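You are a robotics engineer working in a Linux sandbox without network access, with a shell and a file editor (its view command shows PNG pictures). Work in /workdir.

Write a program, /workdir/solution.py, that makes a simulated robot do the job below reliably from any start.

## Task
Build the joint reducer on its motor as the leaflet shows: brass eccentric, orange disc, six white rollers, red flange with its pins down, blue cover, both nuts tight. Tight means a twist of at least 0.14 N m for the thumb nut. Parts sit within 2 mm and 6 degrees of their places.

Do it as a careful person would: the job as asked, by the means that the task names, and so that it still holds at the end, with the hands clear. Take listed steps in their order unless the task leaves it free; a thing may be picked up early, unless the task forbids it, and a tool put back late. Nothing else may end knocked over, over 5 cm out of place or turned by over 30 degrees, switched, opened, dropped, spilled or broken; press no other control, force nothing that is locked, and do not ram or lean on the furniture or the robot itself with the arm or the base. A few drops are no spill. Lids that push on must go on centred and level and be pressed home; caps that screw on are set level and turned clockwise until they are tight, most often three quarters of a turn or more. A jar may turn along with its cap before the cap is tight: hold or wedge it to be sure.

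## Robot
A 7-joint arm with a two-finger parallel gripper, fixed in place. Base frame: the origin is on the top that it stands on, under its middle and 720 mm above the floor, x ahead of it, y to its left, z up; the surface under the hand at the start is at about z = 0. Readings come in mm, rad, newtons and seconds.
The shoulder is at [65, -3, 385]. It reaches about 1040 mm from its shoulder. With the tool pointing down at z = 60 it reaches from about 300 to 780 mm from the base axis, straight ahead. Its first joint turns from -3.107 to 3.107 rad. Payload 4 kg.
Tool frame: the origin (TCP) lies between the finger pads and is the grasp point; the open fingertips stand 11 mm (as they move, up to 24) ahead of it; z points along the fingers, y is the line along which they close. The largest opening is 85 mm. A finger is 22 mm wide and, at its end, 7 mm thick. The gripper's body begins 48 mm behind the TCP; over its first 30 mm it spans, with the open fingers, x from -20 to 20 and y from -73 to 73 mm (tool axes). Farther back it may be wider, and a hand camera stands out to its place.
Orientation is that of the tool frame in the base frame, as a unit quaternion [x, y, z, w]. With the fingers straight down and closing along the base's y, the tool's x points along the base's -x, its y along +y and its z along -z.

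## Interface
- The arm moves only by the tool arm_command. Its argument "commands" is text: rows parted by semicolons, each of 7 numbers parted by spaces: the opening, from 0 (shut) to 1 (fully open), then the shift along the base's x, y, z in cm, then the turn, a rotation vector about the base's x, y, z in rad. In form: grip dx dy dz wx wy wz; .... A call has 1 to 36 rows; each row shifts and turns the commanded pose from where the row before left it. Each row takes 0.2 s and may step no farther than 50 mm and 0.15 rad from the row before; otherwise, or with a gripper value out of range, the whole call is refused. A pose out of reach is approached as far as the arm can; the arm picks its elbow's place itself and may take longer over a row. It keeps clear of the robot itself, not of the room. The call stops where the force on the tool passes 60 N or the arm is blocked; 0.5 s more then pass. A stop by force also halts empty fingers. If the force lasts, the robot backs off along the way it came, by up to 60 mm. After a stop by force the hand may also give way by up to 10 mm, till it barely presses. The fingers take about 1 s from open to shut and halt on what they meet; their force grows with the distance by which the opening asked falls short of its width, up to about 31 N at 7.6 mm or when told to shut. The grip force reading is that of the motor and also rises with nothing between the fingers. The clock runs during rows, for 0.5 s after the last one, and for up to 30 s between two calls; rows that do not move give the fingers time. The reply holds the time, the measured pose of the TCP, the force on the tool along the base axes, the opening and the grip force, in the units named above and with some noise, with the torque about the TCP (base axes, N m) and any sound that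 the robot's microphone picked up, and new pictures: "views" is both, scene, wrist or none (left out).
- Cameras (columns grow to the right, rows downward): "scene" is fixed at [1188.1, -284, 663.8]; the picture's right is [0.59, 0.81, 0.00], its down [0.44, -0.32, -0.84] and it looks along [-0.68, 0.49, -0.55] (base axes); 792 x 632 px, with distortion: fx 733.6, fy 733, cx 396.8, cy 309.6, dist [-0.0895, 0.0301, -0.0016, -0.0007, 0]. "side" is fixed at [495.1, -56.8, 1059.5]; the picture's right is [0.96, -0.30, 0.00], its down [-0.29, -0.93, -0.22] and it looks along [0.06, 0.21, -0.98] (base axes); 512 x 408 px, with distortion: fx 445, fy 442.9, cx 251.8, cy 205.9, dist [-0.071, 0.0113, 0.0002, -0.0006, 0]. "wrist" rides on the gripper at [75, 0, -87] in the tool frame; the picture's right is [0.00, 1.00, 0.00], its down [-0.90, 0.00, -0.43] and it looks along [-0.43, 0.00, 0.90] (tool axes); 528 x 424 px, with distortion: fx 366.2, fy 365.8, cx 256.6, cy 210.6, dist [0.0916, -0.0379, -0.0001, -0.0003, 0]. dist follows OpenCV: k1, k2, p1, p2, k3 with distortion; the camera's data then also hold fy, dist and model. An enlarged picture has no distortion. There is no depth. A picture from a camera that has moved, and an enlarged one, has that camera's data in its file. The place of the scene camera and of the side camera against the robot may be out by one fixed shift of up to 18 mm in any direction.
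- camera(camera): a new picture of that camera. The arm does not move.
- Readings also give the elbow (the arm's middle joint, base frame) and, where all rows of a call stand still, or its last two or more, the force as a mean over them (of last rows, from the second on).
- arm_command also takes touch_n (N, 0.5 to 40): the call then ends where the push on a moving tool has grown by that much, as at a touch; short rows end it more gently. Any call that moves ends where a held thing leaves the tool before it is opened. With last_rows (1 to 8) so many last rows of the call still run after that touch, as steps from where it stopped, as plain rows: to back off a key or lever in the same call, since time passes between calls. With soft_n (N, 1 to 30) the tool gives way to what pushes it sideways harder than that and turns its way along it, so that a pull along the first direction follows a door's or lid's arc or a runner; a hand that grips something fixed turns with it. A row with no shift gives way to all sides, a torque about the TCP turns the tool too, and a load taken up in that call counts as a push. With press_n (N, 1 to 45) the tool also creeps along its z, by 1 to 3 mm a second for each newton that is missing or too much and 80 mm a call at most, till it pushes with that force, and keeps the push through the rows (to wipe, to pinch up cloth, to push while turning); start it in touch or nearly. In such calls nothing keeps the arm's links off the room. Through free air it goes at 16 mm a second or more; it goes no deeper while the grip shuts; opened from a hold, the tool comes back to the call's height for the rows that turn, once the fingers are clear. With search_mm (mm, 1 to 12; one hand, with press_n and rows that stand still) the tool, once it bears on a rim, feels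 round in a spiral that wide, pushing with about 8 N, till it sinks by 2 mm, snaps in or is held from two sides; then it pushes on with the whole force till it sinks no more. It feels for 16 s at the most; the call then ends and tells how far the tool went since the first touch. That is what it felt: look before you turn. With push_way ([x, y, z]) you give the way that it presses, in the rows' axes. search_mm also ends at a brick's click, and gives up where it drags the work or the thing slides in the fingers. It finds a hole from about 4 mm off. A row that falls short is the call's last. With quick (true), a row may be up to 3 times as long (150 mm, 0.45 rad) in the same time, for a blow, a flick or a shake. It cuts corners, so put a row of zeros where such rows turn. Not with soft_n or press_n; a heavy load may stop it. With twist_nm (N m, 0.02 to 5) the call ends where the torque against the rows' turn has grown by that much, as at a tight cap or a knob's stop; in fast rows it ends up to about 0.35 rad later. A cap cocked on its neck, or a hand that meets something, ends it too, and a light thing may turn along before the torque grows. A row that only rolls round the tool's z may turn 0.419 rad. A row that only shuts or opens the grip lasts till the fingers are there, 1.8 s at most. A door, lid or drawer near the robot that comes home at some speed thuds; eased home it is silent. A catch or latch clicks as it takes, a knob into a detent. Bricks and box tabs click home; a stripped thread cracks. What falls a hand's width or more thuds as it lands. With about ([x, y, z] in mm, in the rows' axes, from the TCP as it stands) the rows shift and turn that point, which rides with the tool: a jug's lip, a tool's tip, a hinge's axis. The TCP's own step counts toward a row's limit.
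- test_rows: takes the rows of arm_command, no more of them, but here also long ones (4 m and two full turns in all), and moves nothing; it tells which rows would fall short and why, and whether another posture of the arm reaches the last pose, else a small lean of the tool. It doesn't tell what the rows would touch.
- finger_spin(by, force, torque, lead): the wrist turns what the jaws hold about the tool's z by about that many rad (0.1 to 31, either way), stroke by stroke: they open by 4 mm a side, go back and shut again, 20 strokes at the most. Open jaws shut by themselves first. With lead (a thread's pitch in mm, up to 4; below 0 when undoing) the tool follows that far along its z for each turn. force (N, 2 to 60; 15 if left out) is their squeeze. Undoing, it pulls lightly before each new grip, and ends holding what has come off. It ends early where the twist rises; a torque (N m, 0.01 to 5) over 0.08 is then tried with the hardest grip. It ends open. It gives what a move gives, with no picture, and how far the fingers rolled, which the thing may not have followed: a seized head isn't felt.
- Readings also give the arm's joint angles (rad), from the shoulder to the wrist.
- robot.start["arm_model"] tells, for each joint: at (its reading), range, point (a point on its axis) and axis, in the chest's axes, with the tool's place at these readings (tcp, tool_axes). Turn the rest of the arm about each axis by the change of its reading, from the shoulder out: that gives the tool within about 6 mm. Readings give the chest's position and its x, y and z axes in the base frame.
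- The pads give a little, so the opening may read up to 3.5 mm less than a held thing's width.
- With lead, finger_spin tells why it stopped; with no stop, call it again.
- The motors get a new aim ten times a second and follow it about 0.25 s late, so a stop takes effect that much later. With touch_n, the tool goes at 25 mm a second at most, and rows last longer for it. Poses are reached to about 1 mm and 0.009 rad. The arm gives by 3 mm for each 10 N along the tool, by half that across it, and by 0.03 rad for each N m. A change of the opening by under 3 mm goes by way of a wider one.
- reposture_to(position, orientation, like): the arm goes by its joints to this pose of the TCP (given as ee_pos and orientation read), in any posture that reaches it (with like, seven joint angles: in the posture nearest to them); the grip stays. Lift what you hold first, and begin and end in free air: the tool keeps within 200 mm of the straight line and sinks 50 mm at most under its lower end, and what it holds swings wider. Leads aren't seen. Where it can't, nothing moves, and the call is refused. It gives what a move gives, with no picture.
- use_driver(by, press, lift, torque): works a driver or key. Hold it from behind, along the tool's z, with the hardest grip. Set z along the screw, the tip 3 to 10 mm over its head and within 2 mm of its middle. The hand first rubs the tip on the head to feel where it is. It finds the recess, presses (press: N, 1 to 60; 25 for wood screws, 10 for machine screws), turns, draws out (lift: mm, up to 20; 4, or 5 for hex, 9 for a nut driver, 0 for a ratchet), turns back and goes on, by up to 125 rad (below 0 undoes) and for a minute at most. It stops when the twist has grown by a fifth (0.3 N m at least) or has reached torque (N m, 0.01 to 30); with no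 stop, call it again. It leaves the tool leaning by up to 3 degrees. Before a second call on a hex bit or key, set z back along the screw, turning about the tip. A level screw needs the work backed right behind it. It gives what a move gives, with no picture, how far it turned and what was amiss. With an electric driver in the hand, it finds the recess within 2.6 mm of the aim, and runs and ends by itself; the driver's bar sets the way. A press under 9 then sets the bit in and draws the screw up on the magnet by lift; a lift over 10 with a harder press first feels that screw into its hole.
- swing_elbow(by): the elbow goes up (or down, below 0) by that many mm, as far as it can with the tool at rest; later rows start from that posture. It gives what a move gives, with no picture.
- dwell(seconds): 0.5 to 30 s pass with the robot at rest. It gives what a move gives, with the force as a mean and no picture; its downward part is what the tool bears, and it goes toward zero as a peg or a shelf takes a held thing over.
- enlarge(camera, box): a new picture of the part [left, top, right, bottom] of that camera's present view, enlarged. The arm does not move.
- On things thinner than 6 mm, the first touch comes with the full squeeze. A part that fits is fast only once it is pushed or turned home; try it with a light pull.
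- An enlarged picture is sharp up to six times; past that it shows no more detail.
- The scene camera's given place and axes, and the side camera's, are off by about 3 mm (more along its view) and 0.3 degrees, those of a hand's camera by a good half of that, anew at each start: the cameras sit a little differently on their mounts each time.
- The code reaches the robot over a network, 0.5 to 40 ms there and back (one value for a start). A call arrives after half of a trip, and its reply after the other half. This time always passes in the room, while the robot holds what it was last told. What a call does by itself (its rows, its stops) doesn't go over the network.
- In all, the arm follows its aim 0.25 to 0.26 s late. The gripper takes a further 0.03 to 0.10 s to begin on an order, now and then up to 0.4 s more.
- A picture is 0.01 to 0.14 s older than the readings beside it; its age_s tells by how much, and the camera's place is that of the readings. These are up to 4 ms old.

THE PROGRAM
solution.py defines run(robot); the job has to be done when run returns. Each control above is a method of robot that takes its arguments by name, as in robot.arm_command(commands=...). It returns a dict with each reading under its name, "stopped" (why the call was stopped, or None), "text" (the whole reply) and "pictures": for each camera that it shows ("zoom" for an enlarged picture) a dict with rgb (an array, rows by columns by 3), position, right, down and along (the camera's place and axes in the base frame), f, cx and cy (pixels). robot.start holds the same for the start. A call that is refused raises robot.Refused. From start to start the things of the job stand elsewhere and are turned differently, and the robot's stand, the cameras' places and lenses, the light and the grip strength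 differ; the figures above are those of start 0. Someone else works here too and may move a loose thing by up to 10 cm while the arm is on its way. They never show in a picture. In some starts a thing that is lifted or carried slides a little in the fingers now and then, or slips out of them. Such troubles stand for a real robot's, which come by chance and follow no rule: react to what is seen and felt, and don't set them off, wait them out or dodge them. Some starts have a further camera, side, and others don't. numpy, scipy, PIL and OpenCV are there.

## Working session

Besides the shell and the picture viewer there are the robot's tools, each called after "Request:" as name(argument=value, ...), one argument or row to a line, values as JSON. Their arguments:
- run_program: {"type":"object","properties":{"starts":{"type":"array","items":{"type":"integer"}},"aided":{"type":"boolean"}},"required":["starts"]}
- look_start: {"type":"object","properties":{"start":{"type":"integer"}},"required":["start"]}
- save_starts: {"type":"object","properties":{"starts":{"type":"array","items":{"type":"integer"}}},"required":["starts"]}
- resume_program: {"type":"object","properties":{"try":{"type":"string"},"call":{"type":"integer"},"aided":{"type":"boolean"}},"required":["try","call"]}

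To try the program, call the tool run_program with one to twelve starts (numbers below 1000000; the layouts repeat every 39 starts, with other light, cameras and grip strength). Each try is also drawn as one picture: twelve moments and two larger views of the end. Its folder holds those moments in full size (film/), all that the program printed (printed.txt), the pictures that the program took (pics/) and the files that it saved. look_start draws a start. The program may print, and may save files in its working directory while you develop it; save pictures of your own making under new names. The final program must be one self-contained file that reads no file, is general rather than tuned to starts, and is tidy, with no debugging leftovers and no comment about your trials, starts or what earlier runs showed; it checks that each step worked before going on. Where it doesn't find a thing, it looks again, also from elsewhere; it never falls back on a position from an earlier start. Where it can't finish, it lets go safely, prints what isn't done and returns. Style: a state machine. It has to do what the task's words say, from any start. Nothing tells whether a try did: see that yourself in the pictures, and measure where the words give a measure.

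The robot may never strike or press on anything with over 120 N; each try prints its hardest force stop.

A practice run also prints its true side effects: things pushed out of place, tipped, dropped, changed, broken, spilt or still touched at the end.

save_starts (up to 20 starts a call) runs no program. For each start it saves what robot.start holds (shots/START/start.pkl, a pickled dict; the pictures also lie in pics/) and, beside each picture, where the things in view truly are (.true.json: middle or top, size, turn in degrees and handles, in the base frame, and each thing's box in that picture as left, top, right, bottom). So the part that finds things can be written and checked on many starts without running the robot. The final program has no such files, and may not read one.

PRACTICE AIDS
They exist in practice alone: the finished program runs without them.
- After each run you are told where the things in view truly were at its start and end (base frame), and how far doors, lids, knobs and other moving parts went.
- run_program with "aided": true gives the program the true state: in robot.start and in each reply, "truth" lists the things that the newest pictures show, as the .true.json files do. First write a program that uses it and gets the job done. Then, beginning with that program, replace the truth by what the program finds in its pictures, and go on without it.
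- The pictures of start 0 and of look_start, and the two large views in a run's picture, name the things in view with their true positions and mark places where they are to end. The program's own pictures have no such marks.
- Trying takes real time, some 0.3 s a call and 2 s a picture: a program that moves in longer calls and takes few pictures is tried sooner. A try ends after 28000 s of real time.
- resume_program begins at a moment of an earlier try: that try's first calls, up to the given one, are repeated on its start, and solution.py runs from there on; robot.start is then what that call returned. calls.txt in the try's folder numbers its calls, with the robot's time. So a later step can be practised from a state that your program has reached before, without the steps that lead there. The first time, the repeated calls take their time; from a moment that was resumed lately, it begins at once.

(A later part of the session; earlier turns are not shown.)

```bash
cd /workdir && cat src/c_shapes.py src/d_vision.py
```

```text
# ---------------------------------------------------------------- shapes

SKIN = 0.05
CHANCE = 0.25


def slab(starts, runs, low, high):
    """The shares of the runs at which they enter and leave the span from low to high."""
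    runs = np.where(runs == 0, 1e-9, runs)
    a, b = (low + SKIN - starts) / runs, (high - SKIN - starts) / runs
    return np.maximum(np.minimum(a, b), 0), np.minimum(np.maximum(a, b), 1)


@dataclass(frozen=True)
class Drum:
    """An upright cylinder with chamfered rims."""
    radius: float
    low: float
    high: float
    chamfer: float = 0.0
    x: float = 0.0
    y: float = 0.0

    def distance(self, points):
        out = np.hypot(points[..., 0] - self.x, points[..., 1] - self.y) - self.radius
        over = np.maximum(points[..., 2] - self.high, self.low - points[..., 2])
        inside = np.maximum(np.maximum(out, over), (out + over + self.chamfer) * 0.7071)
        return np.where((out > 0) & (over > 0), np.maximum(np.hypot(out, over), inside), inside)

    def crosses(self, starts, runs):
        """Which of the lines from the starts along the runs pass through it; both are given axis by axis."""
        x, y, crossing = starts[0] - self.x, starts[1] - self.y, False
        square = runs[0] ** 2 + runs[1] ** 2 + 1e-9
        nearest = -(x * runs[0] + y * runs[1]) / square
        for narrower, shorter in {(self.chamfer, 0.0), (0.0, self.chamfer)}:
            half = np.sqrt(np.maximum(nearest ** 2 + ((self.radius - narrower - SKIN) ** 2 - x * x - y * y) / square, 0))
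            enter, leave = slab(starts[2], runs[2], self.low + shorter, self.high - shorter)
            crossing |= np.maximum(enter, nearest - half) < np.minimum(leave, nearest + half)
        return crossing

    def edges(self, eye):
        c = self.chamfer
        rims = {(self.radius, self.high - c), (self.radius - c, self.high), (self.radius, self.low + c),
                (self.radius - c, self.low)}
        found = [ring(radius, z, self.x, self.y) for radius, z in sorted(rims)]
        middle = np.array([self.x, self.y, 0.0])
        if apart(eye, middle) > 1.5 * self.radius:
            for side in (-1, 1):
                foot = middle + self.radius * flat(azimuth(eye - middle) + side * np.arccos(self.radius / apart(eye, middle)))
                found.append(line(foot + UP * (self.low + c), foot + UP * (self.high - c)))
        return found

    def surface(self, spacing):
        rim = [self.radius * flat(a) for a in spaced(0, TAU * self.radius, spacing) / self.radius]
        return np.array([point + (self.x, self.y, z) for point in rim for z in spaced(self.low, self.high, spacing)])


@dataclass(frozen=True)
class Block:
    """A box between two corners, tilted about x."""
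    low: tuple
    high: tuple
    tilt: float = 0.0

    def distance(self, points):
        if self.tilt:
            points = points @ turn([self.tilt, 0, 0])
        x, y, z = (np.maximum(points[..., k] - self.high[k], self.low[k] - points[..., k]) for k in range(3))
        outside = np.sqrt(np.maximum(x, 0) ** 2 + np.maximum(y, 0) ** 2 + np.maximum(z, 0) ** 2)
        return outside + np.minimum(np.maximum(np.maximum(x, y), z), 0)

    def crosses(self, starts, runs):
        if self.tilt:
            starts, runs = turn([-self.tilt, 0, 0]) @ starts, turn([-self.tilt, 0, 0]) @ runs
        enter, leave = slab(starts, runs, np.array(self.low)[:, None], np.array(self.high)[:, None])
        return enter.max(axis=0) < leave.min(axis=0)

    def edges(self, eye):
        corners = [np.where(np.unravel_index(i, (2, 2, 2)), self.high, self.low) for i in range(8)]
        return [line(corners[i], corners[i | bit]) for i in range(8) for bit in (1, 2, 4) if not i & bit]

    def surface(self, spacing):
        grid = np.array(list(product(*(spaced(a, b, spacing) for a, b in zip(self.low, self.high)))))
        grid = grid @ turn([-self.tilt, 0, 0])
        return grid[self.distance(grid) > -1e-6]


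def spaced(start, end, spacing):
    return np.linspace(start, end, int(np.ceil((end - start) / spacing)) + 1)


def ring(radius, z, x=0.0, y=0.0, start=0.0, end=TAU):
    """An edge is an array of samples: a point, then the step along the edge that the sample stands for."""
    count = int(np.clip(radius * (end - start) / 0.9, 8, 72))
    angles = start + (np.arange(count) + 0.5) * (end - start) / count
    cos, sin, step = np.cos(angles), np.sin(angles), radius * (end - start) / count
    return np.column_stack([x + radius * cos, y + radius * sin, 0 * cos + z, -step * sin, step * cos, 0 * cos])


def line(a, b):
    a, b = np.array(a, float), np.array(b, float)
    count = int(np.clip(np.linalg.norm(b - a) / 0.9, 2, 24))
    points = a + np.outer((np.arange(count) + 0.5) / count, b - a)
    return np.hstack([points, np.tile((b - a) / count, (count, 1))])


@dataclass(frozen=True, eq=False)
class Shape:
    """Solids that hide and obstruct, and further edges such as those of holes."""
    name: str
    solids: tuple
    marks: tuple = ()
    outlined: int = None

    def distance(self, points):
        return np.min([solid.distance(points) for solid in self.solids], axis=0)

    def edges(self, eye):
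        return np.vstack([*self.marks, *(edge for solid in self.solids[:self.outlined] for edge in solid.edges(eye))])

    @cached_property
    def surface(self):
        return np.vstack([solid.surface(4.0 if isinstance(solid, Drum) else 40.0) for solid in self.solids])

    @cached_property
    def knobs(self):
        """Its pins, posts and bolts, which may be taken for small parts."""
        return Shape("knobs", tuple(solid for solid in self.solids if isinstance(solid, Drum) and solid.radius < 13))

    @cached_property
    def size(self):
        """The radius of the ball round its origin that holds it."""
        return np.linalg.norm(self.surface, axis=1).max()


@dataclass(frozen=True, eq=False)
class Part(Shape):
    """A shape to be fitted: the fingers take its band and reach depth below the band's top, or else take it by its rim.

    Releases tell, for the tilts in degrees at which it may be let go, how much more handling it then needs to stand upright.
    """
    band: Drum = None
    depth: float = 0.0
    releases: tuple = ((0, 0), (90, 1), (180, 0))
    lying: int = 90
    rim: Drum = None
    fold: int = 24
    reversible: bool = False
    lobed: bool = False

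    def handlings(self, pose):
        return min(self.releases, key=lambda release: abs(release[0] - np.degrees(angle_between(pose.axis, UP))))[1]

    def turns(self):
        """The turns about its axis that leave it the same."""
        return [Pose(np.zeros(3), turn_z(k * TAU / self.fold)) for k in range(self.fold)]


@dataclass(eq=False)
class Thing:
    shape: Shape
    pose: Pose
    score: float = 1.0
    shown: float = 0.0
    refusals: int = 0

    @property
    def evidence(self):
        """Score is the share of its outline that pictures bear out and shown the length that they could: this beyond chance."""
        return (self.score - CHANCE) * self.shown

    def distance(self, points, beyond=np.inf):
        """The points' distances from it; those that are sure to exceed beyond are given as that."""
        near = (points - self.pose.p) ** 2 @ np.ones(3) < (self.shape.size + beyond) ** 2
        distances = np.full(points.shape[:-1], beyond)
        if near.any():
            distances[near] = self.shape.distance(self.pose.inverse() @ points[near])
        return distances

    def crosses(self, starts, runs):
        """Which of the lines from the starts along the runs pass through it."""
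        starts, runs = (self.pose.inverse() @ starts).T, (runs @ self.pose.R).T
        nearest = starts - runs * np.clip((starts * runs).sum(axis=0) / (runs ** 2).sum(axis=0), -1, 0)
        if not np.any((nearest ** 2).sum(axis=0) < self.shape.size ** 2):
            return False
        return np.any([solid.crosses(starts, runs) for solid in self.shape.solids], axis=0)


def circle_of(count, radius):
    return [tuple(radius * flat(k * TAU / count)[:2]) for k in range(count)]


def d_outline(radius, across, z, x=0.0):
    """The edge of a circle with a flat toward +x."""
    angle = np.arccos(across / radius)
    end = radius * np.sin(angle)
    return ring(radius, z, x, 0, angle, TAU - angle), line((x + across, -end, z), (x + across, end, z))


def lobed_outline(z):
    angles = np.linspace(0, TAU, 101)
    radii = 25.4 + 2.54 * np.cos(5 * angles) - 0.16 * np.cos(10 * angles)
    corners = np.column_stack([radii * np.cos(angles), radii * np.sin(angles), 0 * angles + z])
    return np.hstack([(corners[1:] + corners[:-1]) / 2, np.diff(corners, axis=0)])


def printed_frame(half, low, high):
    """The lower edge and the sides of an oblong on a leaflet's face."""
    corners = Pose(1.5 * UP, turn([LEAFLET_SLOPE, 0, 0])) @ [(-half, high, 0), (-half, low, 0), (half, low, 0), (half, high, 0)]
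    return [line(a, b) for a, b in zip(corners, corners[1:])]


# The motor's frame lies on the bench under its shaft, with x along the two studs, toward the shaft's flat.
PLATE_TOP, PIN_CIRCLE, THROW = 72.0, 33.0, 2.5
PIN_HEIGHT, STUD_HEIGHT, SHAFT_HEIGHT = 28.0, 37.5, 18.8
MOTOR = Shape("motor", (
    Drum(41.85, 64.3, PLATE_TOP), Block((-54.1, -49, 0), (54.1, 49, 8.2)),
    *(Drum(2.97, 69, PLATE_TOP + (PIN_HEIGHT if k % 3 else STUD_HEIGHT), 1.35 if k % 3 else 1.0, *at)
      for k, at in enumerate(circle_of(6, PIN_CIRCLE))),
    *(Drum(4.15, 7, 11.6, 0, x, y) for x in (-46, 46) for y in (-41, 41)),
    Drum(3.95, 69, PLATE_TOP + SHAFT_HEIGHT, 1.0), Block((-29, -29, 8), (29, 29, 64))), outlined=12)
SHAFT_END = Shape("shaft", (Drum(2.5, 80, PLATE_TOP + SHAFT_HEIGHT - 0.1),),
                  (*d_outline(2.95, 2.0, PLATE_TOP + SHAFT_HEIGHT), *d_outline(3.95, 3.0, PLATE_TOP + SHAFT_HEIGHT - 1)), 0)

LOBE_CONTACT = 8.6

# A part's frame lies at its middle, with z up as it is to be fitted.
ECCENTRIC = Part("eccentric", (Drum(8.97, -6, 6, 0.7),), (*d_outline(4.95, 3.97, 6, THROW), *d_outline(4.95, 3.97, -6, THROW)),
                 band=Drum(8.97, -6, 6), depth=8.0, fold=1, reversible=True)
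D_HOLE = Shape("D hole", (Drum(8.9, -6, 4.5),), (*ECCENTRIC.marks[:2], ECCENTRIC.marks[1], ECCENTRIC.marks[1]), 0)
DISC = Part("disc", (Drum(23, -5, 4.4), *(Drum(10, -5, 4.4, 0, *at) for at in circle_of(5, 18))),
            (lobed_outline(4.5), lobed_outline(-4.5), ring(9.58, 5), *(ring(5.8, 5, *at) for at in circle_of(5, 18))), 0,
            band=Drum(26.9, -5, 5, x=THROW), depth=7.3, releases=((0, 0), (180, 0)), fold=5, reversible=True, lobed=True)
ROLLER = Part("roller", (Drum(6.97, -10, 10, 0.6),), tuple(ring(radius, end * z) for radius, z in ((3.8, 10), (3.2, 9.4)) for end in (-1, 1)),
              band=Drum(6.97, -10, 10), depth=7.0, reversible=True)
FLANGE = Part("flange", (Drum(22.4, -10.5, -3.4, 0.5), Drum(10.9, -6, 19.5, 1.1),
                         *(Drum(2.47, -19.5, -9, 1.0, *at) for at in circle_of(5, 18))), (ring(4.4, -10.5),),
              band=Drum(10.9, -3, 18.5), depth=12.0, lying=116, rim=Drum(22.4, -10.5, -3.4), fold=5,
              releases=((0, 0), (12, 0.15), (24, 0.3), (61, 1.1), (104, 1.1), (116, 1), (130, 1.1), (180, 2)))
FLANGE_PINS = Shape("pins", FLANGE.solids[::-1], outlined=5)
COVER = Part("cover", (Drum(40.85, -9, -3.3), Drum(16.85, -4, 9, 0.5)),
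             (ring(11.5, 9), *(ring(3.9, z, *at) for at in circle_of(6, 33.2) for z in (-9, -3.3)), ring(11.5, -9)),
             band=Drum(16.85, -3, 9), depth=9.5, rim=Drum(40.85, -9, -3.3), fold=6,
             releases=((0, 0), (35, 0.2), (77, 0.4), (180, 2)))
NUT = Part("nut", (Drum(12.1, 3.1, 13), Drum(6.95, -13, 4, 0.5)), (ring(3.6, -13),),
           band=Drum(12.3, 3.1, 13), depth=8.0, lying=72, releases=((0, 0), (90, 1), (180, 2)))

# A leaflet's frame lies at the middle of its lower edge; the space behind it counts as taken.
BOARD_TOP, LEAFLET_SLOPE = 9.0, np.radians(60.4)
LEAFLET = Shape("leaflet", (Block((-210, 0, -150), (210, 305, 0.7), LEAFLET_SLOPE), Block((-450, 230, 0), (450, 400, 700))),
                (*printed_frame(210, 0, 303), *printed_frame(201.8, 8.2, 270)), 0)
PEG_BOARD = Shape("peg board", (Block((-58, -70, 0), (58, 70, BOARD_TOP)),))
DISC_HOLDER = Shape("disc holder", (Block((-38, -70, 0), (38, 70, BOARD_TOP)),
                                    *(Drum(radius, 0, top, 0, 0, y) for radius, top in ((12, 17), (5, 22)) for y in (-31, 31))), outlined=1)
CLUTTER = Shape("clutter", (Drum(16, 0, 35),))
PEDESTAL = Shape("pedestal", (Block((-97, -124, 65), (129, 219, 102)), Drum(112, 0, 66), Drum(52, 100, 440, 0, 60, 0),
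                              Drum(45, 100, 900, 0, -42, 170)))


def fingertip(opening):
    """How far the fingertips stand ahead of the tool's origin."""
    return np.sqrt(57.5 ** 2 - (opening / 2 - 5.7) ** 2) - 33.5


@lru_cache
def hand_shape(opening):
    tip, face = fingertip(opening), opening / 2
    finger = [(11, face, face + 7.5, tip - 38, tip), (7, face, face + 13.5, tip - 38, tip - 6.5),
              (14, face + 1, face + 18, tip - 50, tip - 38), (14, face + 1, face + 31, tip - 60, tip - 45),
              (20, 8, min(74, 58 + face), -90, tip - 60)]
    blocks = [Block((-half, min(side * inner, side * outer), back), (half, max(side * inner, side * outer), front))
              for half, inner, outer, back, front in finger for side in (-1, 1)]
    return Shape("hand", (*blocks, Drum(41, -190, -85), Block((30, -25, -122), (97, 25, -82)), Drum(48, -350, -170),
                          Block((30, -50, -175), (77, 50, -138)), Block((-55, -20, -130), (-30, 20, -85))))


@lru_cache
def hand_points(opening):
    """Points on the hand, and the margin that each is to keep: little at the fingertips, more farther up."""
    points = np.vstack([solid.surface(4.0 if i < 4 else 8.0 if i < 8 else 17.0 if i < 12 else 26.0)
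                        for i, solid in enumerate(hand_shape(opening).solids)])
    points = points[hand_shape(opening).distance(points) > -0.5]
    return points, np.interp(fingertip(opening) - points[:, 2], (25, 60, 150), (0, 2, 8))


# ---------------------------------------------------------------- fitting shapes to pictures

class View:
    """A picture without distortion, with its camera."""

    def __init__(self, picture, mount_error=Pose(np.zeros(3)), blinds=()):
        self.f, self.middle = picture["f"], np.array([picture["cx"], picture["cy"]])
        self.rgb = np.ascontiguousarray(picture["rgb"])
        if "dist" in picture:
            lens = [np.array([[self.f, 0, picture["cx"]], [0, fy, picture["cy"]], [0, 0, 1]])
                    for fy in (picture["fy"], self.f)]
            maps = cv2.initUndistortRectifyMap(lens[0], np.array(picture["dist"]), None, lens[1],
                                               self.rgb.shape[1::-1], cv2.CV_32FC1)
            self.rgb = cv2.remap(self.rgb, *maps, cv2.INTER_CUBIC, borderMode=cv2.BORDER_REPLICATE)
        self.stated = stated_camera(picture)
        self.camera = self.stated @ mount_error
        self.blinds = list(blinds)
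        self.size = np.array(self.rgb.shape[1::-1])
        self.smooth = cv2.GaussianBlur(self.rgb.astype(np.float32) + 24, (0, 0), 0.7)
        self.fields = {}
        self.grain = max(0.0025, float(np.percentile(self.gradients()[2][::3, ::3], 35)))

    def project(self, points, camera=None):
        local = (camera or self.camera).inverse() @ points
        return self.middle + self.f * local[..., :2] / np.maximum(local[..., 2:], 1.0)

    def rays(self, pixels):
        offsets = (np.asarray(pixels, float) - self.middle) / self.f
        return np.concatenate([offsets, np.ones_like(offsets[..., :1])], axis=-1) @ self.camera.R.T

    def on_level(self, pixels, z):
        rays = self.rays(pixels)
        return self.camera.p + rays * (z - self.camera.p[2]) / np.minimum(rays[..., 2:], -1e-3)

    def scale(self, point):
        """Pixels per mm at this point."""
        return self.f / max((point - self.camera.p) @ self.camera.axis, 1.0)

    def shows(self, points, border=3):
        pixels = self.project(points)
        return np.all((pixels >= border) & (pixels < self.size - border), axis=-1)

    def hidden(self, points, things):
        """Which of these points lie behind one of the things."""
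        runs, behind = 0.88 * (self.camera.p - points), np.zeros(len(points), bool)
        for thing in things:
            behind |= thing.crosses(points, runs)
        return behind

    def gradients(self):
        """The colour gradient's doubled-angle parts and its strength, against the brightness around it."""
        level = 8 * cv2.blur(self.smooth.mean(axis=2), (7, 7))[..., None]
        dx, dy = cv2.Sobel(self.smooth, cv2.CV_32F, 1, 0) / level, cv2.Sobel(self.smooth, cv2.CV_32F, 0, 1) / level
        a, b = (dx * dx - dy * dy).mean(axis=2), 2 * (dx * dy).mean(axis=2)
        return a, b, np.sqrt((dx * dx + dy * dy).mean(axis=2))

    def edge_field(self, spread):
        """For each pixel the direction of the edges near it, as a doubled angle, of length 1 on a clear edge."""
        spread = round(spread * 2) / 2
        if spread not in self.fields:
            a, b, strength = self.gradients()
            power = cv2.morphologyEx(strength, cv2.MORPH_TOPHAT, np.ones((9, 9))) ** 2
            clear = power / (power + (4 * self.grain) ** 2 + 0.25 * cv2.dilate(power, np.ones((5, 5))))
            field_ = np.dstack([a, b]) * (clear / (strength ** 2 + 1e-12))[..., None]
            self.fields[spread] = 1.25 * cv2.GaussianBlur(field_, (0, 0), spread) * np.hypot(1, spread / 1.5) if spread else 1.25 * field_
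        return self.fields[spread]

    @cached_property
    def tint(self):
        """For each pixel its redness and yellowness."""
        return -np.diff(np.log(np.maximum(self.smooth - 16, 1)), axis=2)

    @cached_property
    def segments(self):
        """The straight edges, in brightness or in colour, as pairs of pixels."""
        warmth = cv2.GaussianBlur(self.tint.sum(axis=2), (0, 0), 1.0)
        images = (self.rgb.mean(axis=2), 128 + 250 * (warmth - np.median(warmth)))
        found = [cv2.createLineSegmentDetector().detect(np.uint8(np.clip(image, 0, 255)))[0] for image in images]
        return np.vstack([np.zeros((0, 2, 2))] + [lines.reshape(-1, 2, 2) for lines in found if lines is not None])

    def outline(self, thing, others=()):
        """The thing's edge samples that this view should show: points in its own frame, pixels, normals, weights."""
        edges = thing.shape.edges(thing.pose.inverse() @ self.camera.p)
        edges = edges[self.shows(thing.pose @ edges[:, :3])]
        edges = edges[~self.hidden(thing.pose @ edges[:, :3], [thing, *others, *self.blinds])]
        pixels = self.project(thing.pose @ edges[:, :3])
        along = self.project(thing.pose @ (edges[:, :3] + 0.01 * edges[:, 3:])) - pixels
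        weights = np.linalg.norm(along, axis=1) / (0.01 * self.scale(thing.pose.p))
        return edges[:, :3], pixels, unit(along)[:, ::-1] * (1, -1), np.minimum(weights, 2.0)

    def agreement(self, pixels, normals, spread=0.0):
        """How well the picture's edges run as the samples say, from -1 to 1; pixels may have a leading axis."""
        found = sample(self.edge_field(spread), pixels)
        x, y = normals[..., 0], normals[..., 1]
        return found[..., 0] * (x * x - y * y) + found[..., 1] * 2 * x * y

    def nearest_edges(self, pixels, normals, reach):
        """For each sample, how far along its normal the most likely edge lies, and how sure that is."""
        steps = np.arange(-np.ceil(reach) - 1.5, np.ceil(reach) + 1.6, 0.5)
        across = pixels[:, None] + steps[:, None] * normals[:, None]
        sideways = (normals[:, ::-1] * (1, -1))[:, None]
        profile = sum(sample(self.smooth, across + k * sideways, cv2.BORDER_REPLICATE) for k in (-1.3, 0, 1.3)) / 3
        slope = np.sqrt(((profile[:, 2:] - profile[:, :-2]) ** 2).mean(axis=2)) / profile.mean(axis=(1, 2))[:, None]
        before, here, after = slope[:, :-2], slope[:, 1:-1], slope[:, 2:]
        merit = np.where((here >= before) & (here > after), np.sqrt(here) * np.exp(-(steps[2:-2] / reach) ** 2), 0)
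        peak = np.arange(len(pixels)), merit.argmax(axis=1)
        bend = np.minimum(before[peak] - 2 * here[peak] + after[peak], -1e-9)
        offsets = steps[2:-2][peak[1]] + np.clip(0.25 * (before[peak] - after[peak]) / bend, -0.25, 0.25)
        return offsets, (merit[peak] > 0) * here[peak] ** 2 / (here[peak] ** 2 + (5 * self.grain) ** 2)


def sample(image, pixels, border=cv2.BORDER_CONSTANT):
    grid = np.asarray(pixels, np.float32).reshape(-1, pixels.shape[-2], 2)
    found = cv2.remap(image, grid, None, cv2.INTER_LINEAR, borderMode=border)
    return found.reshape(pixels.shape[:-1] + image.shape[2:])


def refine(thing, views, slack, others=(), reaches=(2.0, 1.2, 0.8, 0.5, 0.4), frame=np.eye(3)):
    """Fits the thing's pose to the edges in the views; slack is how far it may shift and turn along frame's axes."""
    basis = (np.kron(np.eye(2), frame) * slack)[:, np.flatnonzero(slack)]
    change, probes = np.zeros(basis.shape[1]), np.eye(basis.shape[1])
    for reach in reaches:
        pose = nudged(thing.pose, basis @ change)
        errors, slopes, weights = [], [], []
        for view in views:
            points, pixels, normals, lengths = view.outline(Thing(thing.shape, pose), others)
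            if len(points) > 5:
                scale = view.scale(pose @ points.mean(axis=0))
                offsets, sure = view.nearest_edges(pixels, normals, max(1.5, reach * scale))
                moved = np.array([view.project(nudged(thing.pose, basis @ (change + 0.01 * probe)) @ points) for probe in probes])
                errors.append(-offsets / scale)
                slopes.append(((moved - pixels) * normals).sum(axis=2).T / (0.01 * scale))
                weights.append(lengths * sure)
        if not errors:
            return Thing(thing.shape, thing.pose, 0.0)
        errors, slopes, weights, step = np.concatenate(errors), np.vstack(slopes), np.concatenate(weights), 0 * change
        for _ in range(6):
            pull = 0.25 * weights / ((0.3 * reach) ** 2 + (errors + slopes @ step) ** 2)
            step = -np.linalg.solve(slopes.T @ (pull[:, None] * slopes) + probes, slopes.T @ (pull * errors) + change)
        change = change + step
    return rated(Thing(thing.shape, nudged(thing.pose, basis @ change)), views, others)


def rated(thing, views, others=()):
    """The thing with its score in these views."""
    total, length = 0.0, 8.0
    for view in views:
        _, pixels, normals, weights = view.outline(thing, others)
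        if len(pixels):
            near = pixels + np.array([-0.7, 0, 0.7])[:, None, None] * normals
            total += view.agreement(near, normals).max(axis=0) @ weights
            length += weights.sum()
    return Thing(thing.shape, thing.pose, total / length, length)


def slide(thing, views, reach, step, others=()):
    """The thing at the level shift, up to reach, where its outline fits the views best."""
    shifts = level_shifts(reach, step)
    totals, length = -1e-6 * np.linalg.norm(shifts, axis=1), 8.0
    for view in views:
        points, pixels, normals, weights = view.outline(thing, others)
        if len(pixels) >= 10:
            anchor = thing.pose @ points.mean(axis=0)
            moves = view.project(anchor + shifts) - view.project(anchor)
            totals += view.agreement(pixels + moves[:, None], normals, 0.5 * step * view.scale(anchor)) @ weights
            length += weights.sum()
    return Thing(thing.shape, thing.pose.shifted(shifts[totals.argmax()]), totals.max() / length, length)


@lru_cache
def level_shifts(reach, step):
    ticks = np.arange(-np.ceil(reach / step), np.ceil(reach / step) + 1) * step
    return np.array([(x, y, 0.0) for x in ticks for y in ticks if np.hypot(x, y) <= reach + step / 2])


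def surest(things, count):
    return sorted(things, key=lambda thing: -thing.score)[:count]


def best(things):
    return max(things, key=lambda thing: thing.score)


def likeliest(things, count):
    return sorted(things, key=lambda thing: -thing.evidence)[:count]
```

```bash
cd /workdir && cat src/e_find.py src/f_bench.py
```

```text
# ---------------------------------------------------------------- finding things in pictures

def motor_guesses(view, count=3):
    """Places where the picture has a dark patch of the motor's size in lighter surroundings, the likeliest first."""
    tone = np.log(view.smooth.max(axis=2) - 16)
    pixels = np.dstack(np.meshgrid(np.arange(0, view.size[0], 2.0), np.arange(0, view.size[1], 2.0)))
    places = view.on_level(pixels, 60.0)
    scale = view.f / np.maximum((places - view.camera.p) @ view.camera.axis, 50.0)[..., None]

    def around(radius):
        return np.array([sample(tone, pixels + scale * radius * flat(k * TAU / 20)[:2], cv2.BORDER_REPLICATE) for k in range(20)])

    merit = (np.percentile(np.maximum(around(56), around(72)), 10, axis=0)
             - np.percentile(np.vstack([around(13), around(26)]), 65, axis=0))
    merit[(np.linalg.norm(places, axis=2) > 950) | (PEDESTAL.distance(places) < 80)] = -np.inf
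    guesses = []
    for _ in range(count):
        guesses.append(at_height(places[np.unravel_index(merit.argmax(), merit.shape)], 0))
        merit[np.linalg.norm(places - guesses[-1], axis=2) < 130] = -np.inf
    return guesses


def fit_motor(view, place):
    rough = best(slide(Thing(MOTOR, Pose(place, turn_z(yaw))), [view], 48, 2.5) for yaw in np.radians(np.arange(0, 180, 4)))
    return best(refine(Thing(MOTOR, rough.pose.turned(UP * k * TAU / 6)), [view], (5, 5, 3, 0, 0, 0.1),
                       reaches=(4, 3, 2, 1.2, 0.8, 0.5)) for k in range(3))


def calibrate(sightings):
    """The motor's pose and the hand camera's mounting error that best explain (view, motor's pose in it) pairs."""
    probes = np.array([[40, 0, 95], [-20, 35, 95], [-20, -35, 95], [0, 0, 10.0]])
    first = Pose(at_height(sightings[-1][1].p, 0), turn_z(sightings[-1][1].yaw))

    def unpack(x):
        return nudged(first, np.array([x[0], x[1], 0, 0, 0, x[2]])), Pose(x[3:6], turn(x[6:]))

    def misses(x):
        motor, error = unpack(x)
        seen = [(view.project(motor @ probes, view.stated @ error) - view.project(pose @ probes)) / view.f
                for view, pose in sightings]
        return np.concatenate([np.ravel(seen) / 0.0007, x[3:6] / (1.5, 1.5, 2.5), x[6:] / 0.003])

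    return unpack(optimize.least_squares(misses, np.zeros(9), x_scale=[1, 1, 0.01, 1, 1, 1] + [0.003] * 3, loss="soft_l1").x)


def find_oblongs(shape, corners, views, known, count, least, suits=lambda pose: True):
    """Up to count things of this shape, tried with each (corner, its edge's azimuth) at the end of a straight edge."""
    poses, level = [], corners[0][0][2]
    for view in views if count else []:
        ends = view.on_level(view.segments, level)
        ends = ends[np.linalg.norm(ends[:, 0] - ends[:, 1], axis=1) > 40]
        for a, b in ends[~view.hidden(ends.mean(axis=1) + 3 * UP, known + view.blinds)]:
            for (start, end), (corner, direction) in product(((a, b), (b, a)), corners):
                turned = turn_z(azimuth(end - start) - direction)
                poses.append(Pose(start - turned @ corner, turned))
    poses = list(filter(suits, poses))
    if not poses:
        return []
    edges = shape.edges(1000 * UP)
    edges = edges[edges[:, 2] >= level - 0.1]
    points, ahead = (np.array([pose @ (edges[:, :3] + k * unit(edges[:, 3:])) for pose in poses]) for k in (0, 1))
    lengthwise = abs(unit(edges[:, 3:])[:, 0]) > 0.9
    sides = np.column_stack([lengthwise, ~lengthwise]).astype(float)
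    support, shown = 0.0, 8.0
    for view in views:
        pixels, inside = view.project(points), view.shows(points)
        normals = unit(view.project(ahead) - pixels)[..., ::-1] * (1, -1)
        support, shown = support + (view.agreement(pixels, normals, 2.0) * inside) @ sides, shown + inside @ sides
    scores, found = (support / shown).min(axis=1), []
    for k in np.argsort(-scores)[:60]:
        if len(found) < count and scores[k] > least and all(
                thing.distance(poses[k].p[None] + 5 * UP, 50.0)[0] > 30 for thing in known + found):
            thing = refine(Thing(shape, poses[k]), views, (3, 3, 0, 0, 0, 0.03), known, reaches=(4, 2.5, 1.5, 1.0))
            found += [thing] * int(thing.score > 0.55)
    return found


def find_fixtures(views, motor, known):
    """Those not yet known of the two leaflets, which face the motor, and the two boards."""
    have = [thing.shape for thing in known].count
    found = find_oblongs(LEAFLET, [((-210, 0, 1.5), 0), ((210, 0, 1.5), np.pi)], views, known, 2 - have(LEAFLET), 0.24,
                         lambda pose: (pose.inverse() @ motor.pose.p)[1] < -70)
    for board in (PEG_BOARD, DISC_HOLDER):
        x, y, z = board.solids[0].high
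        corners = [((-x, -y, z), 0), ((-x, -y, z), np.pi / 2), ((x, -y, z), np.pi), ((x, -y, z), np.pi / 2)]
        found += find_oblongs(board, corners, views, known + found, 1 - have(board), 0.42)
    return found


def closed_outlines(view, scale):
    """For each pixel, how fully edges enclose it at the distance of a small part's outline."""
    field_, shares = view.edge_field(0.5), []
    for angle in np.arange(16) * TAU / 16:
        across = field_ @ np.float32([np.cos(2 * angle), np.sin(2 * angle)])
        ends = np.round(np.outer((5.5, 14.0), flat(angle)[:2]) * scale).astype(int)
        reach = abs(ends).max()
        spoke = cv2.line(np.zeros((2 * reach + 1,) * 2, np.uint8), *(tuple(map(int, end + reach)) for end in ends), 1)
        shares.append(cv2.dilate(across, spoke, borderValue=0))
    return cv2.GaussianBlur(np.sort(shares, axis=0)[:11].mean(axis=0), (0, 0), 1.5 * scale)


HUES = {FLANGE: (-25, 25), DISC: (30, 63), ECCENTRIC: (64, 115), COVER: (-165, -105)}
PALE = (ROLLER, NUT)
VIVID = 0.38
TILTS = (0, 30, 52, 72, 90, 120, 150, 180)


def bench_tint(views):
    return np.median(np.vstack([view.tint[::8, ::8].reshape(-1, 2) for view in views]), axis=0)


def clues(view, plain, level=15.0, missing=None):
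    """Pixels where something stands out from the bench's plain tint, as (strength, pixel, shapes that it may have).

    If a pale part is missing, faint clues count too.
    """
    scale, found = view.scale(view.on_level(view.size / 2, level)), []
    tint, light = view.tint - plain, np.log(view.smooth.mean(axis=2) - 16)
    hue, vivid = np.degrees(np.arctan2(tint[..., 1], tint[..., 0])), np.linalg.norm(tint, axis=2) > VIVID
    for shape, (low, high) in HUES.items():
        patch = cv2.morphologyEx(np.uint8(vivid & (hue > low) & (hue < high)), cv2.MORPH_OPEN, np.ones((3, 3)))
        _, _, boxes, middles = cv2.connectedComponentsWithStats(cv2.morphologyEx(patch, cv2.MORPH_CLOSE, np.ones((7, 7))))
        for box, middle in zip(boxes[1:], middles[1:]):
            share = box[4] / (shape.size * scale) ** 2
            if 0.45 < share < 5 and np.hypot(*box[2:4]) < 4 * shape.size * scale:
                found.append((1 + shape.size / 10 + min(share, 2) / 4, middle, (shape,)))
    closed = closed_outlines(view, scale)
    inner, outer = (scale * np.vstack([circle_of(16, radius) for radius in radii]) for radii in ((2, 4, 6), (20, 26)))
    for pixel in np.argwhere((closed == cv2.dilate(closed, np.ones((int(14 * scale),) * 2))) & (closed > 0.36))[:, ::-1]:
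        strength, colour = closed[pixel[1], pixel[0]], np.median(sample(tint, pixel + inner), axis=0)
        inside, around = (sample(light, pixel + offsets, cv2.BORDER_REPLICATE) for offsets in (inner, outer))
        on_green = np.mean(sample(tint, pixel + outer) @ (-1.0, 0.8) > 0.8) > 0.25
        if on_green or (np.linalg.norm(colour) > VIVID and colour[1] > 0):
            found += [(strength / 2, pixel.astype(float), ())] * int(strength > 0.44)
        elif strength > (0.44 if np.percentile(inside, 70) > np.median(around) + 0.03 else 0.55):
            found.append((strength, pixel.astype(float), PALE))
        elif missing in PALE and inside.max() > np.median(around) - 0.1:
            found.append((strength / 2, pixel.astype(float), (missing,)))
    return found


def attitudes(shape, tilts):
    """The turns in which a part is looked for, at these tilts in degrees, and most closely as it lies on its side."""
    for tilt in [tilt for tilt in tilts if tilt <= 90 or not shape.reversible]:
        count = 36 if tilt == shape.lying else max(1, round(20 * np.sin(np.radians(tilt))))
        yield from (turn_z(k * TAU / count) @ turn([0, np.radians(tilt), 0]) for k in range(count))


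def resting(shape, turned, level, view, pixel, share=0.0):
    """The part in this turn on this level, so that the view has its middle, or a point this share higher, at the pixel."""
    heights = shape.surface @ turned[2]
    middle = view.on_level(pixel, level - heights.min() + share * heights.max())
    return Thing(shape, Pose(at_height(middle, level - heights.min()), turned))


def polished(things, views, others):
    """The likeliest of these guesses once they are fitted; standing upright counts as more likely than not."""
    fits = []
    for thing in things:
        tilt = 0.0 if is_upright(thing.pose) else 0.15
        fit = refine(thing, views, (2, 2, 1.5, tilt, tilt, 0.15), others)
        fits.append(replace(fit, shown=fit.shown * (0.9 if tilt else 1.0)))
    return likeliest(fits, 1)[0]


def match(shapes, tilts, levels, pixel, views, others):
    """The part, resting on one of the levels, that best explains the views; the first of them shows it at the pixel."""
    guesses = []
    for shape, level in product(shapes, levels):
        reach = 4 + 0.25 * shape.size
        spins = [Pose(np.zeros(3), turn_z(a)) for a in np.arange(0, TAU / shape.fold, 3 / shape.size)]
        step, upright, tilted = max(0.8, reach / 9), [], []
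        for turned in attitudes(shape, tilts):
            thing = resting(shape, turned, level, views[0], pixel, 0.3)
            if is_upright(thing.pose):
                upright += [slide(Thing(shape, thing.pose @ spin), views[:1], reach, step, others) for spin in spins]
            else:
                tilted.append(slide(thing, views[:1], reach, max(step, 1.3), others))
        guesses += likeliest(upright, 2)
        guesses += [best(slide(Thing(shape, thing.pose @ spin), views[:2], 3, step, others) for spin in spins[::2])
                    for thing in surest([slide(thing, views[:2], 4, 1.3, others) for thing in surest(tilted, 24)], 4)]
    return polished(guesses, views, others)


def rocked(part, levels, views, others):
    """The part as it is, or shifted or tipped by a little if that explains the views better."""
    pixel, cone = views[0].project(part.pose.p), ((0.0, 1), (0.15, 8), (0.3, 12), (0.45, 16))
    turns = [turn(tilt * flat(k * TAU / count)) @ part.pose.R for tilt, count in cone for k in range(count)]
    guesses = [slide(resting(part.shape, turned, level, views[0], pixel), views[:2], 4, 1.0, others) for turned in turns for level in levels]
    return likeliest([part, polished(surest(guesses, 3), views, others)], 1)[0]


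def is_upright(pose):
    return abs(pose.axis[2]) > 0.99


def identify(shapes, place, views, things, sure=0.6):
    """The part that the views show near the place: standing if that is sure enough, else in any attitude."""
    others = in_the_way(place, views, things)
    levels, pixel = levels_near(place, others), views[0].project(place)
    thing = match(shapes, (0, 180), levels, pixel, views, others)
    if thing.score < sure or thing.pose.axis[2] < 0:
        thing = match(shapes, sorted({*TILTS, *(shape.lying for shape in shapes)}), levels, pixel, views, others)
    return rocked(thing, levels, views, others) if thing.score < (0.7 if thing.shape.size > 20 else 0.5) else thing


def pins_turn(flange, view, others):
    """The yaw of an upright flange as told by its pins in a view from low down, or None where they do not show well."""
    pose = refine(flange, [view], (1.5, 1.5, 1.5, 0, 0, 0), others).pose
    turns = np.arange(36) * TAU / 36 / FLANGE.fold
    fits = [rated(Thing(FLANGE_PINS, pose.turned(UP * angle)), [view], others) for angle in turns]
    scores = ndimage.gaussian_filter1d([fit.score for fit in fits], 0.7, mode="wrap")
    rival = scores[abs(wrap(turns - turns[scores.argmax()], TAU / FLANGE.fold)) > 0.2].max()
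    if scores.max() < rival + 0.12:
        return None
    return refine(Thing(FLANGE, fits[scores.argmax()].pose), [view], (0.5, 0.5, 0.5, 0, 0, 0.05), others, (0.6, 0.4, 0.3)).pose.yaw


def eccentric_turn(eccentric, view, others):
    """How far the fitted eccentric has turned, told by the dark hole in its top, or None where that does not show well."""
    shaft, top = Pose(np.array([THROW, 0, 0])), eccentric.pose @ (0, 0, 6)
    light, moves = np.log(view.smooth[..., 1] - 16), view.project(top + level_shifts(1.3, 0.07)) - view.project(top)
    angles, contrasts = np.linspace(-0.38, 0.38, 77), []
    for angle in angles:
        _, pixels, normals, weights = view.outline(Thing(D_HOLE, eccentric.pose @ shaft.turned(UP * angle) @ shaft.inverse()), others)
        if len(pixels) < 10:
            return None
        outside, inside = (sample(light, pixels + moves[:, None] + side * normals) for side in (-0.8, 0.8))
        contrasts.append((np.tanh((outside - inside) / 0.5) @ weights).max() / weights.sum())
    contrasts = ndimage.gaussian_filter1d(contrasts, 2, mode="nearest")
    return angles[contrasts.argmax()] if contrasts.max() > 0.3 else None


def settled(part, things):
    """The part at the height at which it rests, if it stands upright and is measured near that."""
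    foot = (part.pose @ part.shape.surface)[:, 2].min()
    sink = min((foot - level for level in levels_near(part.pose.p, things)), key=abs)
    return replace(part, pose=part.pose.shifted(-sink * UP)) if is_upright(part.pose) and abs(sink) < 1.6 else part


def toppled(part):
    """Where a part that is let go aslant comes to stand as it tips about its lowest point, if it does."""
    if part.shape.handlings(part.pose) >= 1 or is_upright(part.pose):
        return part
    foot = min(part.pose @ part.shape.surface, key=lambda point: point[2])
    return replace(part, pose=Pose(foot, turn(swing(part.pose.axis, UP * np.sign(part.pose.axis[2])))) @ part.pose.shifted(-foot))


def in_the_way(place, views, things):
    """Those of the things that may hide something near the place from the views."""
    sights = np.vstack([place + np.outer(np.arange(0, 200, 20), unit(view.camera.p - place)) for view in views])
    return [thing for thing in things if thing.distance(sights, 60.0).min() < 55]


def levels_near(place, things):
    """The heights on which something at this place may rest."""
    columns = np.array([(place[0] + x, place[1] + y, 0.0) for x, y in [(0, 0), *circle_of(6, 7.0)]])
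    heights = np.arange(0.5, max(24, place[2]))
    points = columns[:, None] + np.outer(heights, UP)
    solid = np.any([np.zeros(points.shape[:2], bool)] + [thing.distance(points, 1.0) < 0 for thing in things], axis=0)
    tops = {float(top) for top in (solid * (heights + 0.5)).max(axis=1)}
    return sorted(top for top in tops if place[2] - 45 < top < heights[-1] - 1) or [0.0]


def jammed(part, things):
    """Whether a part at this pose would be inside one of the things."""
    return any(thing.distance(part.pose @ part.shape.surface, 0.0).min() < -2.5 for thing in things)


def find_parts(views, known, plain, missing=None):
    """The parts that the views show on the bench beside the known things, and clutter where it is something else."""
    found, tried = [], []
    fixtures = [thing for thing in known if not isinstance(thing.shape, Part) and thing.shape is not CLUTTER]
    bearers = [thing for thing in known if thing.shape in (DISC, COVER) and missing in PALE]
    small = [thing for thing in known if thing not in fixtures]
    small += [Thing(thing.shape.knobs, thing.pose) for thing in fixtures if thing.shape.knobs.solids]
    every = [(view, *clue) for view in views for clue in clues(view, plain, missing=missing)]
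    for view, _, pixel, shapes in sorted(every, key=lambda clue: -clue[1]):
        place, sight = view.on_level(pixel, 22.0), np.array([view.on_level(pixel, z) for z in range(6, 45, 3)])
        pale = bool(shapes) and shapes[0] in PALE
        alike = [thing for thing in small + found if (thing not in bearers if pale else not shapes or thing.shape in shapes)]
        if (np.linalg.norm(place) > 1060 or view.hidden(place[None], fixtures + view.blinds)[0]
                or any(thing.distance(sight, 9.0).min() < 2.5 for thing in alike)
                or sum(apart(place, other) < 12 for other, kind in tried if kind == shapes) >= 2):
            continue
        tried.append((place, shapes))
        showing = [other for other in views if other is not view and other.shows(place, 12)
                   and not other.hidden(place[None], fixtures + other.blinds)[0]]
        showing = [view] + sorted(showing, key=lambda other: -unit(other.camera.p - place)[2])[:3]
        thing = identify(shapes, place, showing, known + found) if shapes else None
        score, evidence = (0.4, 0.7) if pale else (0.45, 2.0)
        if thing and thing.score > score and thing.evidence > evidence * thing.shape.size:
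            found += [thing] * (not jammed(thing, bearers))
        elif len(shapes) != 1 and all(other.distance(sight, 30.0).min() > 18 for other in known + found):
            found.append(Thing(CLUTTER, Pose(at_height(view.on_level(pixel, 12.0), 0))))
    return found


def find_stray(shape, views, motor, things, plain):
    """The part of this shape that the views, the first from above, show on top of the motor, or None."""
    fits = []
    for _, pixel, shapes in clues(views[0], plain, PLATE_TOP + 20, shape):
        place = views[0].on_level(pixel, PLATE_TOP + 20)
        if shape in shapes and apart(place, motor.pose.p) < 55:
            levels = np.arange(PLATE_TOP, 116, 4) if shape.size > 20 else levels_near(at_height(place, 116), things)
            fits.append(match((shape,), (15, *TILTS), levels, pixel, views, things))
    return next(iter(likeliest([fit for fit in fits if fit.score > 0.4 and not jammed(fit, things)], 1)), None)


def bare_ground(views, fixtures, parts, plain):
    """Points among the things, each with how far it is to where the views show neither bare bench nor a part."""
    ticks = np.arange(-800, 801, 8.0)
    points = np.dstack([*np.meshgrid(ticks, ticks), np.zeros((len(ticks),) * 2)]).reshape(-1, 3)
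    bare = np.zeros(len(points), bool)
    for view in views:
        shown = np.flatnonzero(view.shows(points) & ~bare)
        shown = shown[~view.hidden(points[shown], fixtures + view.blinds)]
        x, y = view.project(points[shown]).astype(int).T
        bare[shown] = (np.linalg.norm(view.tint[y, x] - plain, axis=1) < 0.11) | view.hidden(points[shown], parts)
    bare = cv2.medianBlur(np.uint8(bare.reshape(len(ticks), -1)), 3)
    among = cv2.convexHull(np.float32([thing.pose.p[:2] for thing in fixtures + parts]))
    return [(point, room) for point, room in zip(points, 8.0 * ndimage.distance_transform_edt(bare).ravel())
            if room > 20 and cv2.pointPolygonTest(among, point[:2].tolist(), True) > -30]


# ---------------------------------------------------------------- the bench, and moving over it

HIGH_FLOOR, LOW_FLOOR = 290.0, 42.0


class Bench:
    """What is known to stand on the bench."""

    def __init__(self):
        self.fixtures = [Thing(PEDESTAL, Pose(np.zeros(3)))]
        self.loose = []
        self.fitted = []
        self.ground = []
        self.tint = None

    def things(self, *without):
        return [thing for thing in self.fixtures + self.loose + self.fitted if thing not in without]

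    def take_stock(self, views, measured=None, missing=None):
        """Brings the list of loose things, but for one just measured, in line with what the views show."""
        for part in [thing for thing in self.loose if thing.shape is not CLUTTER and thing is not measured]:
            showing = [view for view in views if view.shows(part.pose.p, 22 * view.scale(part.pose.p))]
            if showing:
                seen = refine(part, showing, (1.5, 1.5, 0, 0, 0, 0), in_the_way(part.pose.p, showing, self.things(part)))
                if seen.score > max(0.55, part.score - 0.1):
                    part.pose = seen.pose
                elif seen.score < 0.3 and seen.shown > 4 * part.shape.size:
                    self.loose.remove(part)
        self.loose += find_parts(views, self.things(), self.tint, missing)

    def clearance(self, points, margins=0.0, without=(), floor=0.0):
        """How much room the points have beyond their margins, up to 30 mm."""
        room = np.minimum(points[..., 2] - floor, 40.0)
        for thing in self.things(*without):
            room = np.minimum(room, thing.distance(points, 40.0))
        return min(30.0, np.min(room - margins))


class Rig:
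    """The arm and its camera over the bench."""

    def __init__(self, robot):
        self.robot, self.arm, self.bench = robot, Arm(robot), Bench()
        self.lens = robot.start["pictures"]["wrist"]
        self.mount_error = Pose(np.zeros(3))
        self.held = None
        self.floor = HIGH_FLOOR

    def room(self, pose, opening=None, held=None, **options):
        """The clearance of the hand at this pose, with a thing that it holds (posed in the tool's frame)."""
        points, margins = hand_points(round(self.arm.width if opening is None else opening))
        if held:
            points = np.vstack([points, held.pose @ held.shape.surface])
            margins = np.concatenate([margins, np.zeros(len(held.shape.surface))])
        return self.bench.clearance(pose @ points, margins, **options)

    def free(self, pose):
        return self.room(pose, held=self.held, floor=self.floor)

    def route(self, goal):
        """The lowest easy way to the goal that keeps clear of everything, as poses."""
        arm, start = self.arm, self.arm.aim
        room, ease = min(13.0, self.free(start), self.free(goal)) - 1, min(0.15, arm.ease(start), arm.ease(goal)) - 0.1
        top = max(start.p[2], goal.p[2])
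        levels = (None, *(z for z in (top, 100, 135, 170, 220, 280, 340) if z >= top))
        for (room, ease), level, upright in product(((room, ease), (min(room, 0.4 * room), ease - 0.2)), levels, (False, True)):
            ends = [Pose(at_height(pose.p, level or pose.p[2]), pose.R) for pose in (start, goal)]
            stops = [start, ends[0], *([self.neutral(pose) for pose in ends] if upright else []), ends[1], goal]
            poses = [pose for a, b in zip(stops, stops[1:]) if a is start or np.abs(a.p - b.p).max() + np.abs(a.R - b.R).max() > 1e-3
                     for pose in arm.path(a, b, arc=True)]
            if all(arm.ease(pose) >= ease for pose in poses) and all(self.free(pose) >= room for pose in self.dense(poses)):
                return poses
        raise NoWay("there is no free way for the hand")

    def dense(self, poses):
        return [pose for a, b in zip([self.arm.aim, *poses], poses) for pose in self.arm.path(a, b, 24.0)]

    def neutral(self, pose):
        """An easy pose near this one, with the fingers straight down."""
        bearing, radius = self.arm.bearing(pose.p), np.clip(apart(pose.p, self.arm.shoulder), 430, 620)
        return Pose(at_height(self.arm.shoulder + radius * flat(bearing), pose.p[2]), tool_turn(bearing))

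    def untwist(self):
        """Brings the arm back to its usual posture, high above everything."""
        self.arm.move(Pose(at_height(self.arm.pose.p, max(self.arm.pose.p[2], 380)), self.arm.pose.R))
        self.arm.reposture(self.neutral(self.arm.pose))

    def travel(self, goal):
        for attempt in range(4):
            self.arm.follow(self.route(goal))
            arrived = not self.arm.off(goal, 8.0, 0.06)
            if self.arm.twisted() or (attempt and not arrived):
                self.untwist()
            elif arrived:
                return
        raise Trouble("the arm does not get where it is sent")

    def stand_off(self, target, distance, slant=0.0, heading=None, spread=0.9, without=()):
        """Moves the camera to look at the target, as nearly as it can at that slant and heading; tells if it could."""
        arm, options = self.arm, []
        wanted = lean_and_heading(arm.aim)[1] if heading is None else heading
        for side, off in product(arm.bearing(target) + np.arange(-2.0, 2.1, 0.25), np.arange(-spread, spread + 0.01, 0.1)):
            tool = tool_turn(side, CAMERA_SLANT + slant + off)
            pose = Pose(target - tool @ (CAMERA_IN_TOOL @ (UP * distance)), tool)
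            ease = arm.ease(pose)
            if ease > 0.1:
                options.append((abs(off) + (0.1 if heading is None else 0.6) * abs(wrap(side - wanted)) - 0.5 * ease, pose))
        poses = (pose for _, pose in sorted(options, key=lambda option: option[0]) if self.room(pose, FULL_OPENING, floor=self.floor) > 8
                 and self.bench.clearance(np.linspace(target, pose @ CAMERA_IN_TOOL.p, 40)[4:], without=without) > 3)
        for pose in islice(poses, 4):
            with suppress(NoWay):
                self.travel(pose)
                if arm.opening < FULL_OPENING:
                    arm.grip(FULL_OPENING)
                return True
        return False

    def approach(self, goal):
        """Goes the last stretch to the goal gently, and corrects what the arm is off by."""
        arm = self.arm
        way = arm.aim.p - goal.p
        for rest in (14.0, 0.0):
            if arm.correct(goal.shifted(unit(way) * min(rest, np.linalg.norm(way))), 5.0, touch_n=6):
                raise Trouble("the hand met something")
        for _ in range(3):
            if apart(arm.pose.p, goal.p) > 0.5 or arm.off(goal, 1.0, 0.012):
                arm.correct(goal, touch_n=6)

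    def release(self, opening):
        self.held = None
        self.arm.grip(opening)

    def feel_held(self, carried=True):
        """Measures how the part sits between the fingers: off their middle when just gripped, slid or tipped when carried."""
        shape, pose = self.held.shape, self.held.pose
        view = self.look_at(self.arm.pose @ pose.p, shape.size + 14)
        tool, spin = view.blinds[0].pose, 0.03 * (shape.fold < 24)
        if carried:
            frame = turn(swing(tool.axis, -UP)) @ tool.R
            guesses = [nudged(tool @ pose, np.array([0, 0, -slid, *(tipped * tool.R[:, 1])]))
                       for slid, tipped in product((0, 2, 4, 6, 9), (0, -0.15, 0.15))]
            fits = [refine(Thing(shape, guess), [view], (0.15, 0.3, 1.5, 0.005, 0.04, spin), frame=frame) for guess in guesses]
            seen = best([fits[0]] + [replace(fit, score=fit.score - 0.05) for fit in fits[1:]])
        else:
            seen = refine(Thing(shape, tool @ pose), [view], (1.0, 0.5, 0.2, 0.005, 0.01, spin), frame=tool.R)
        self.held = Thing(shape, tool.inverse() @ seen.pose, seen.score)
        return view

    def view(self, picture):
        tool = stated_camera(picture) @ CAMERA_IN_TOOL.inverse()
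        return View(picture, self.mount_error, [Thing(hand_shape(round(self.arm.width)), tool)])

    def look(self):
        return self.view(self.robot.camera(camera="wrist")["pictures"]["wrist"])

    def zoom(self, middle, half):
        """An enlarged view round this pixel, reaching half pixels up and down."""
        size = np.array(self.lens["rgb"].shape[1::-1])
        half = np.clip(half, size[1] / 12, size[1] / 2 - 1) * size / size[1]
        middle = np.clip(middle, half, size - half)
        box = [int(x) for x in (*(middle - half), *(middle + half))]
        return self.view(self.robot.enlarge(camera="wrist", box=box)["pictures"]["zoom"])

    def look_at(self, point, half):
        """An enlarged view that shows at least half mm round the point."""
        local = (self.arm.pose @ CAMERA_IN_TOOL).inverse() @ point
        scale = self.lens["f"] / max(local[2], 1.0)
        return self.zoom((self.lens["cx"], self.lens["cy"]) + scale * local[:2], scale * half)

    def tiles(self):
        """Three enlarged views that together show all that the open fingers leave free."""
        size = np.array(self.lens["rgb"].shape[1::-1])
        return [self.zoom(size * middle, 0.28 * size[1]) for middle in ((0.28, 0.3), (0.72, 0.3), (0.5, 0.72))]
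```

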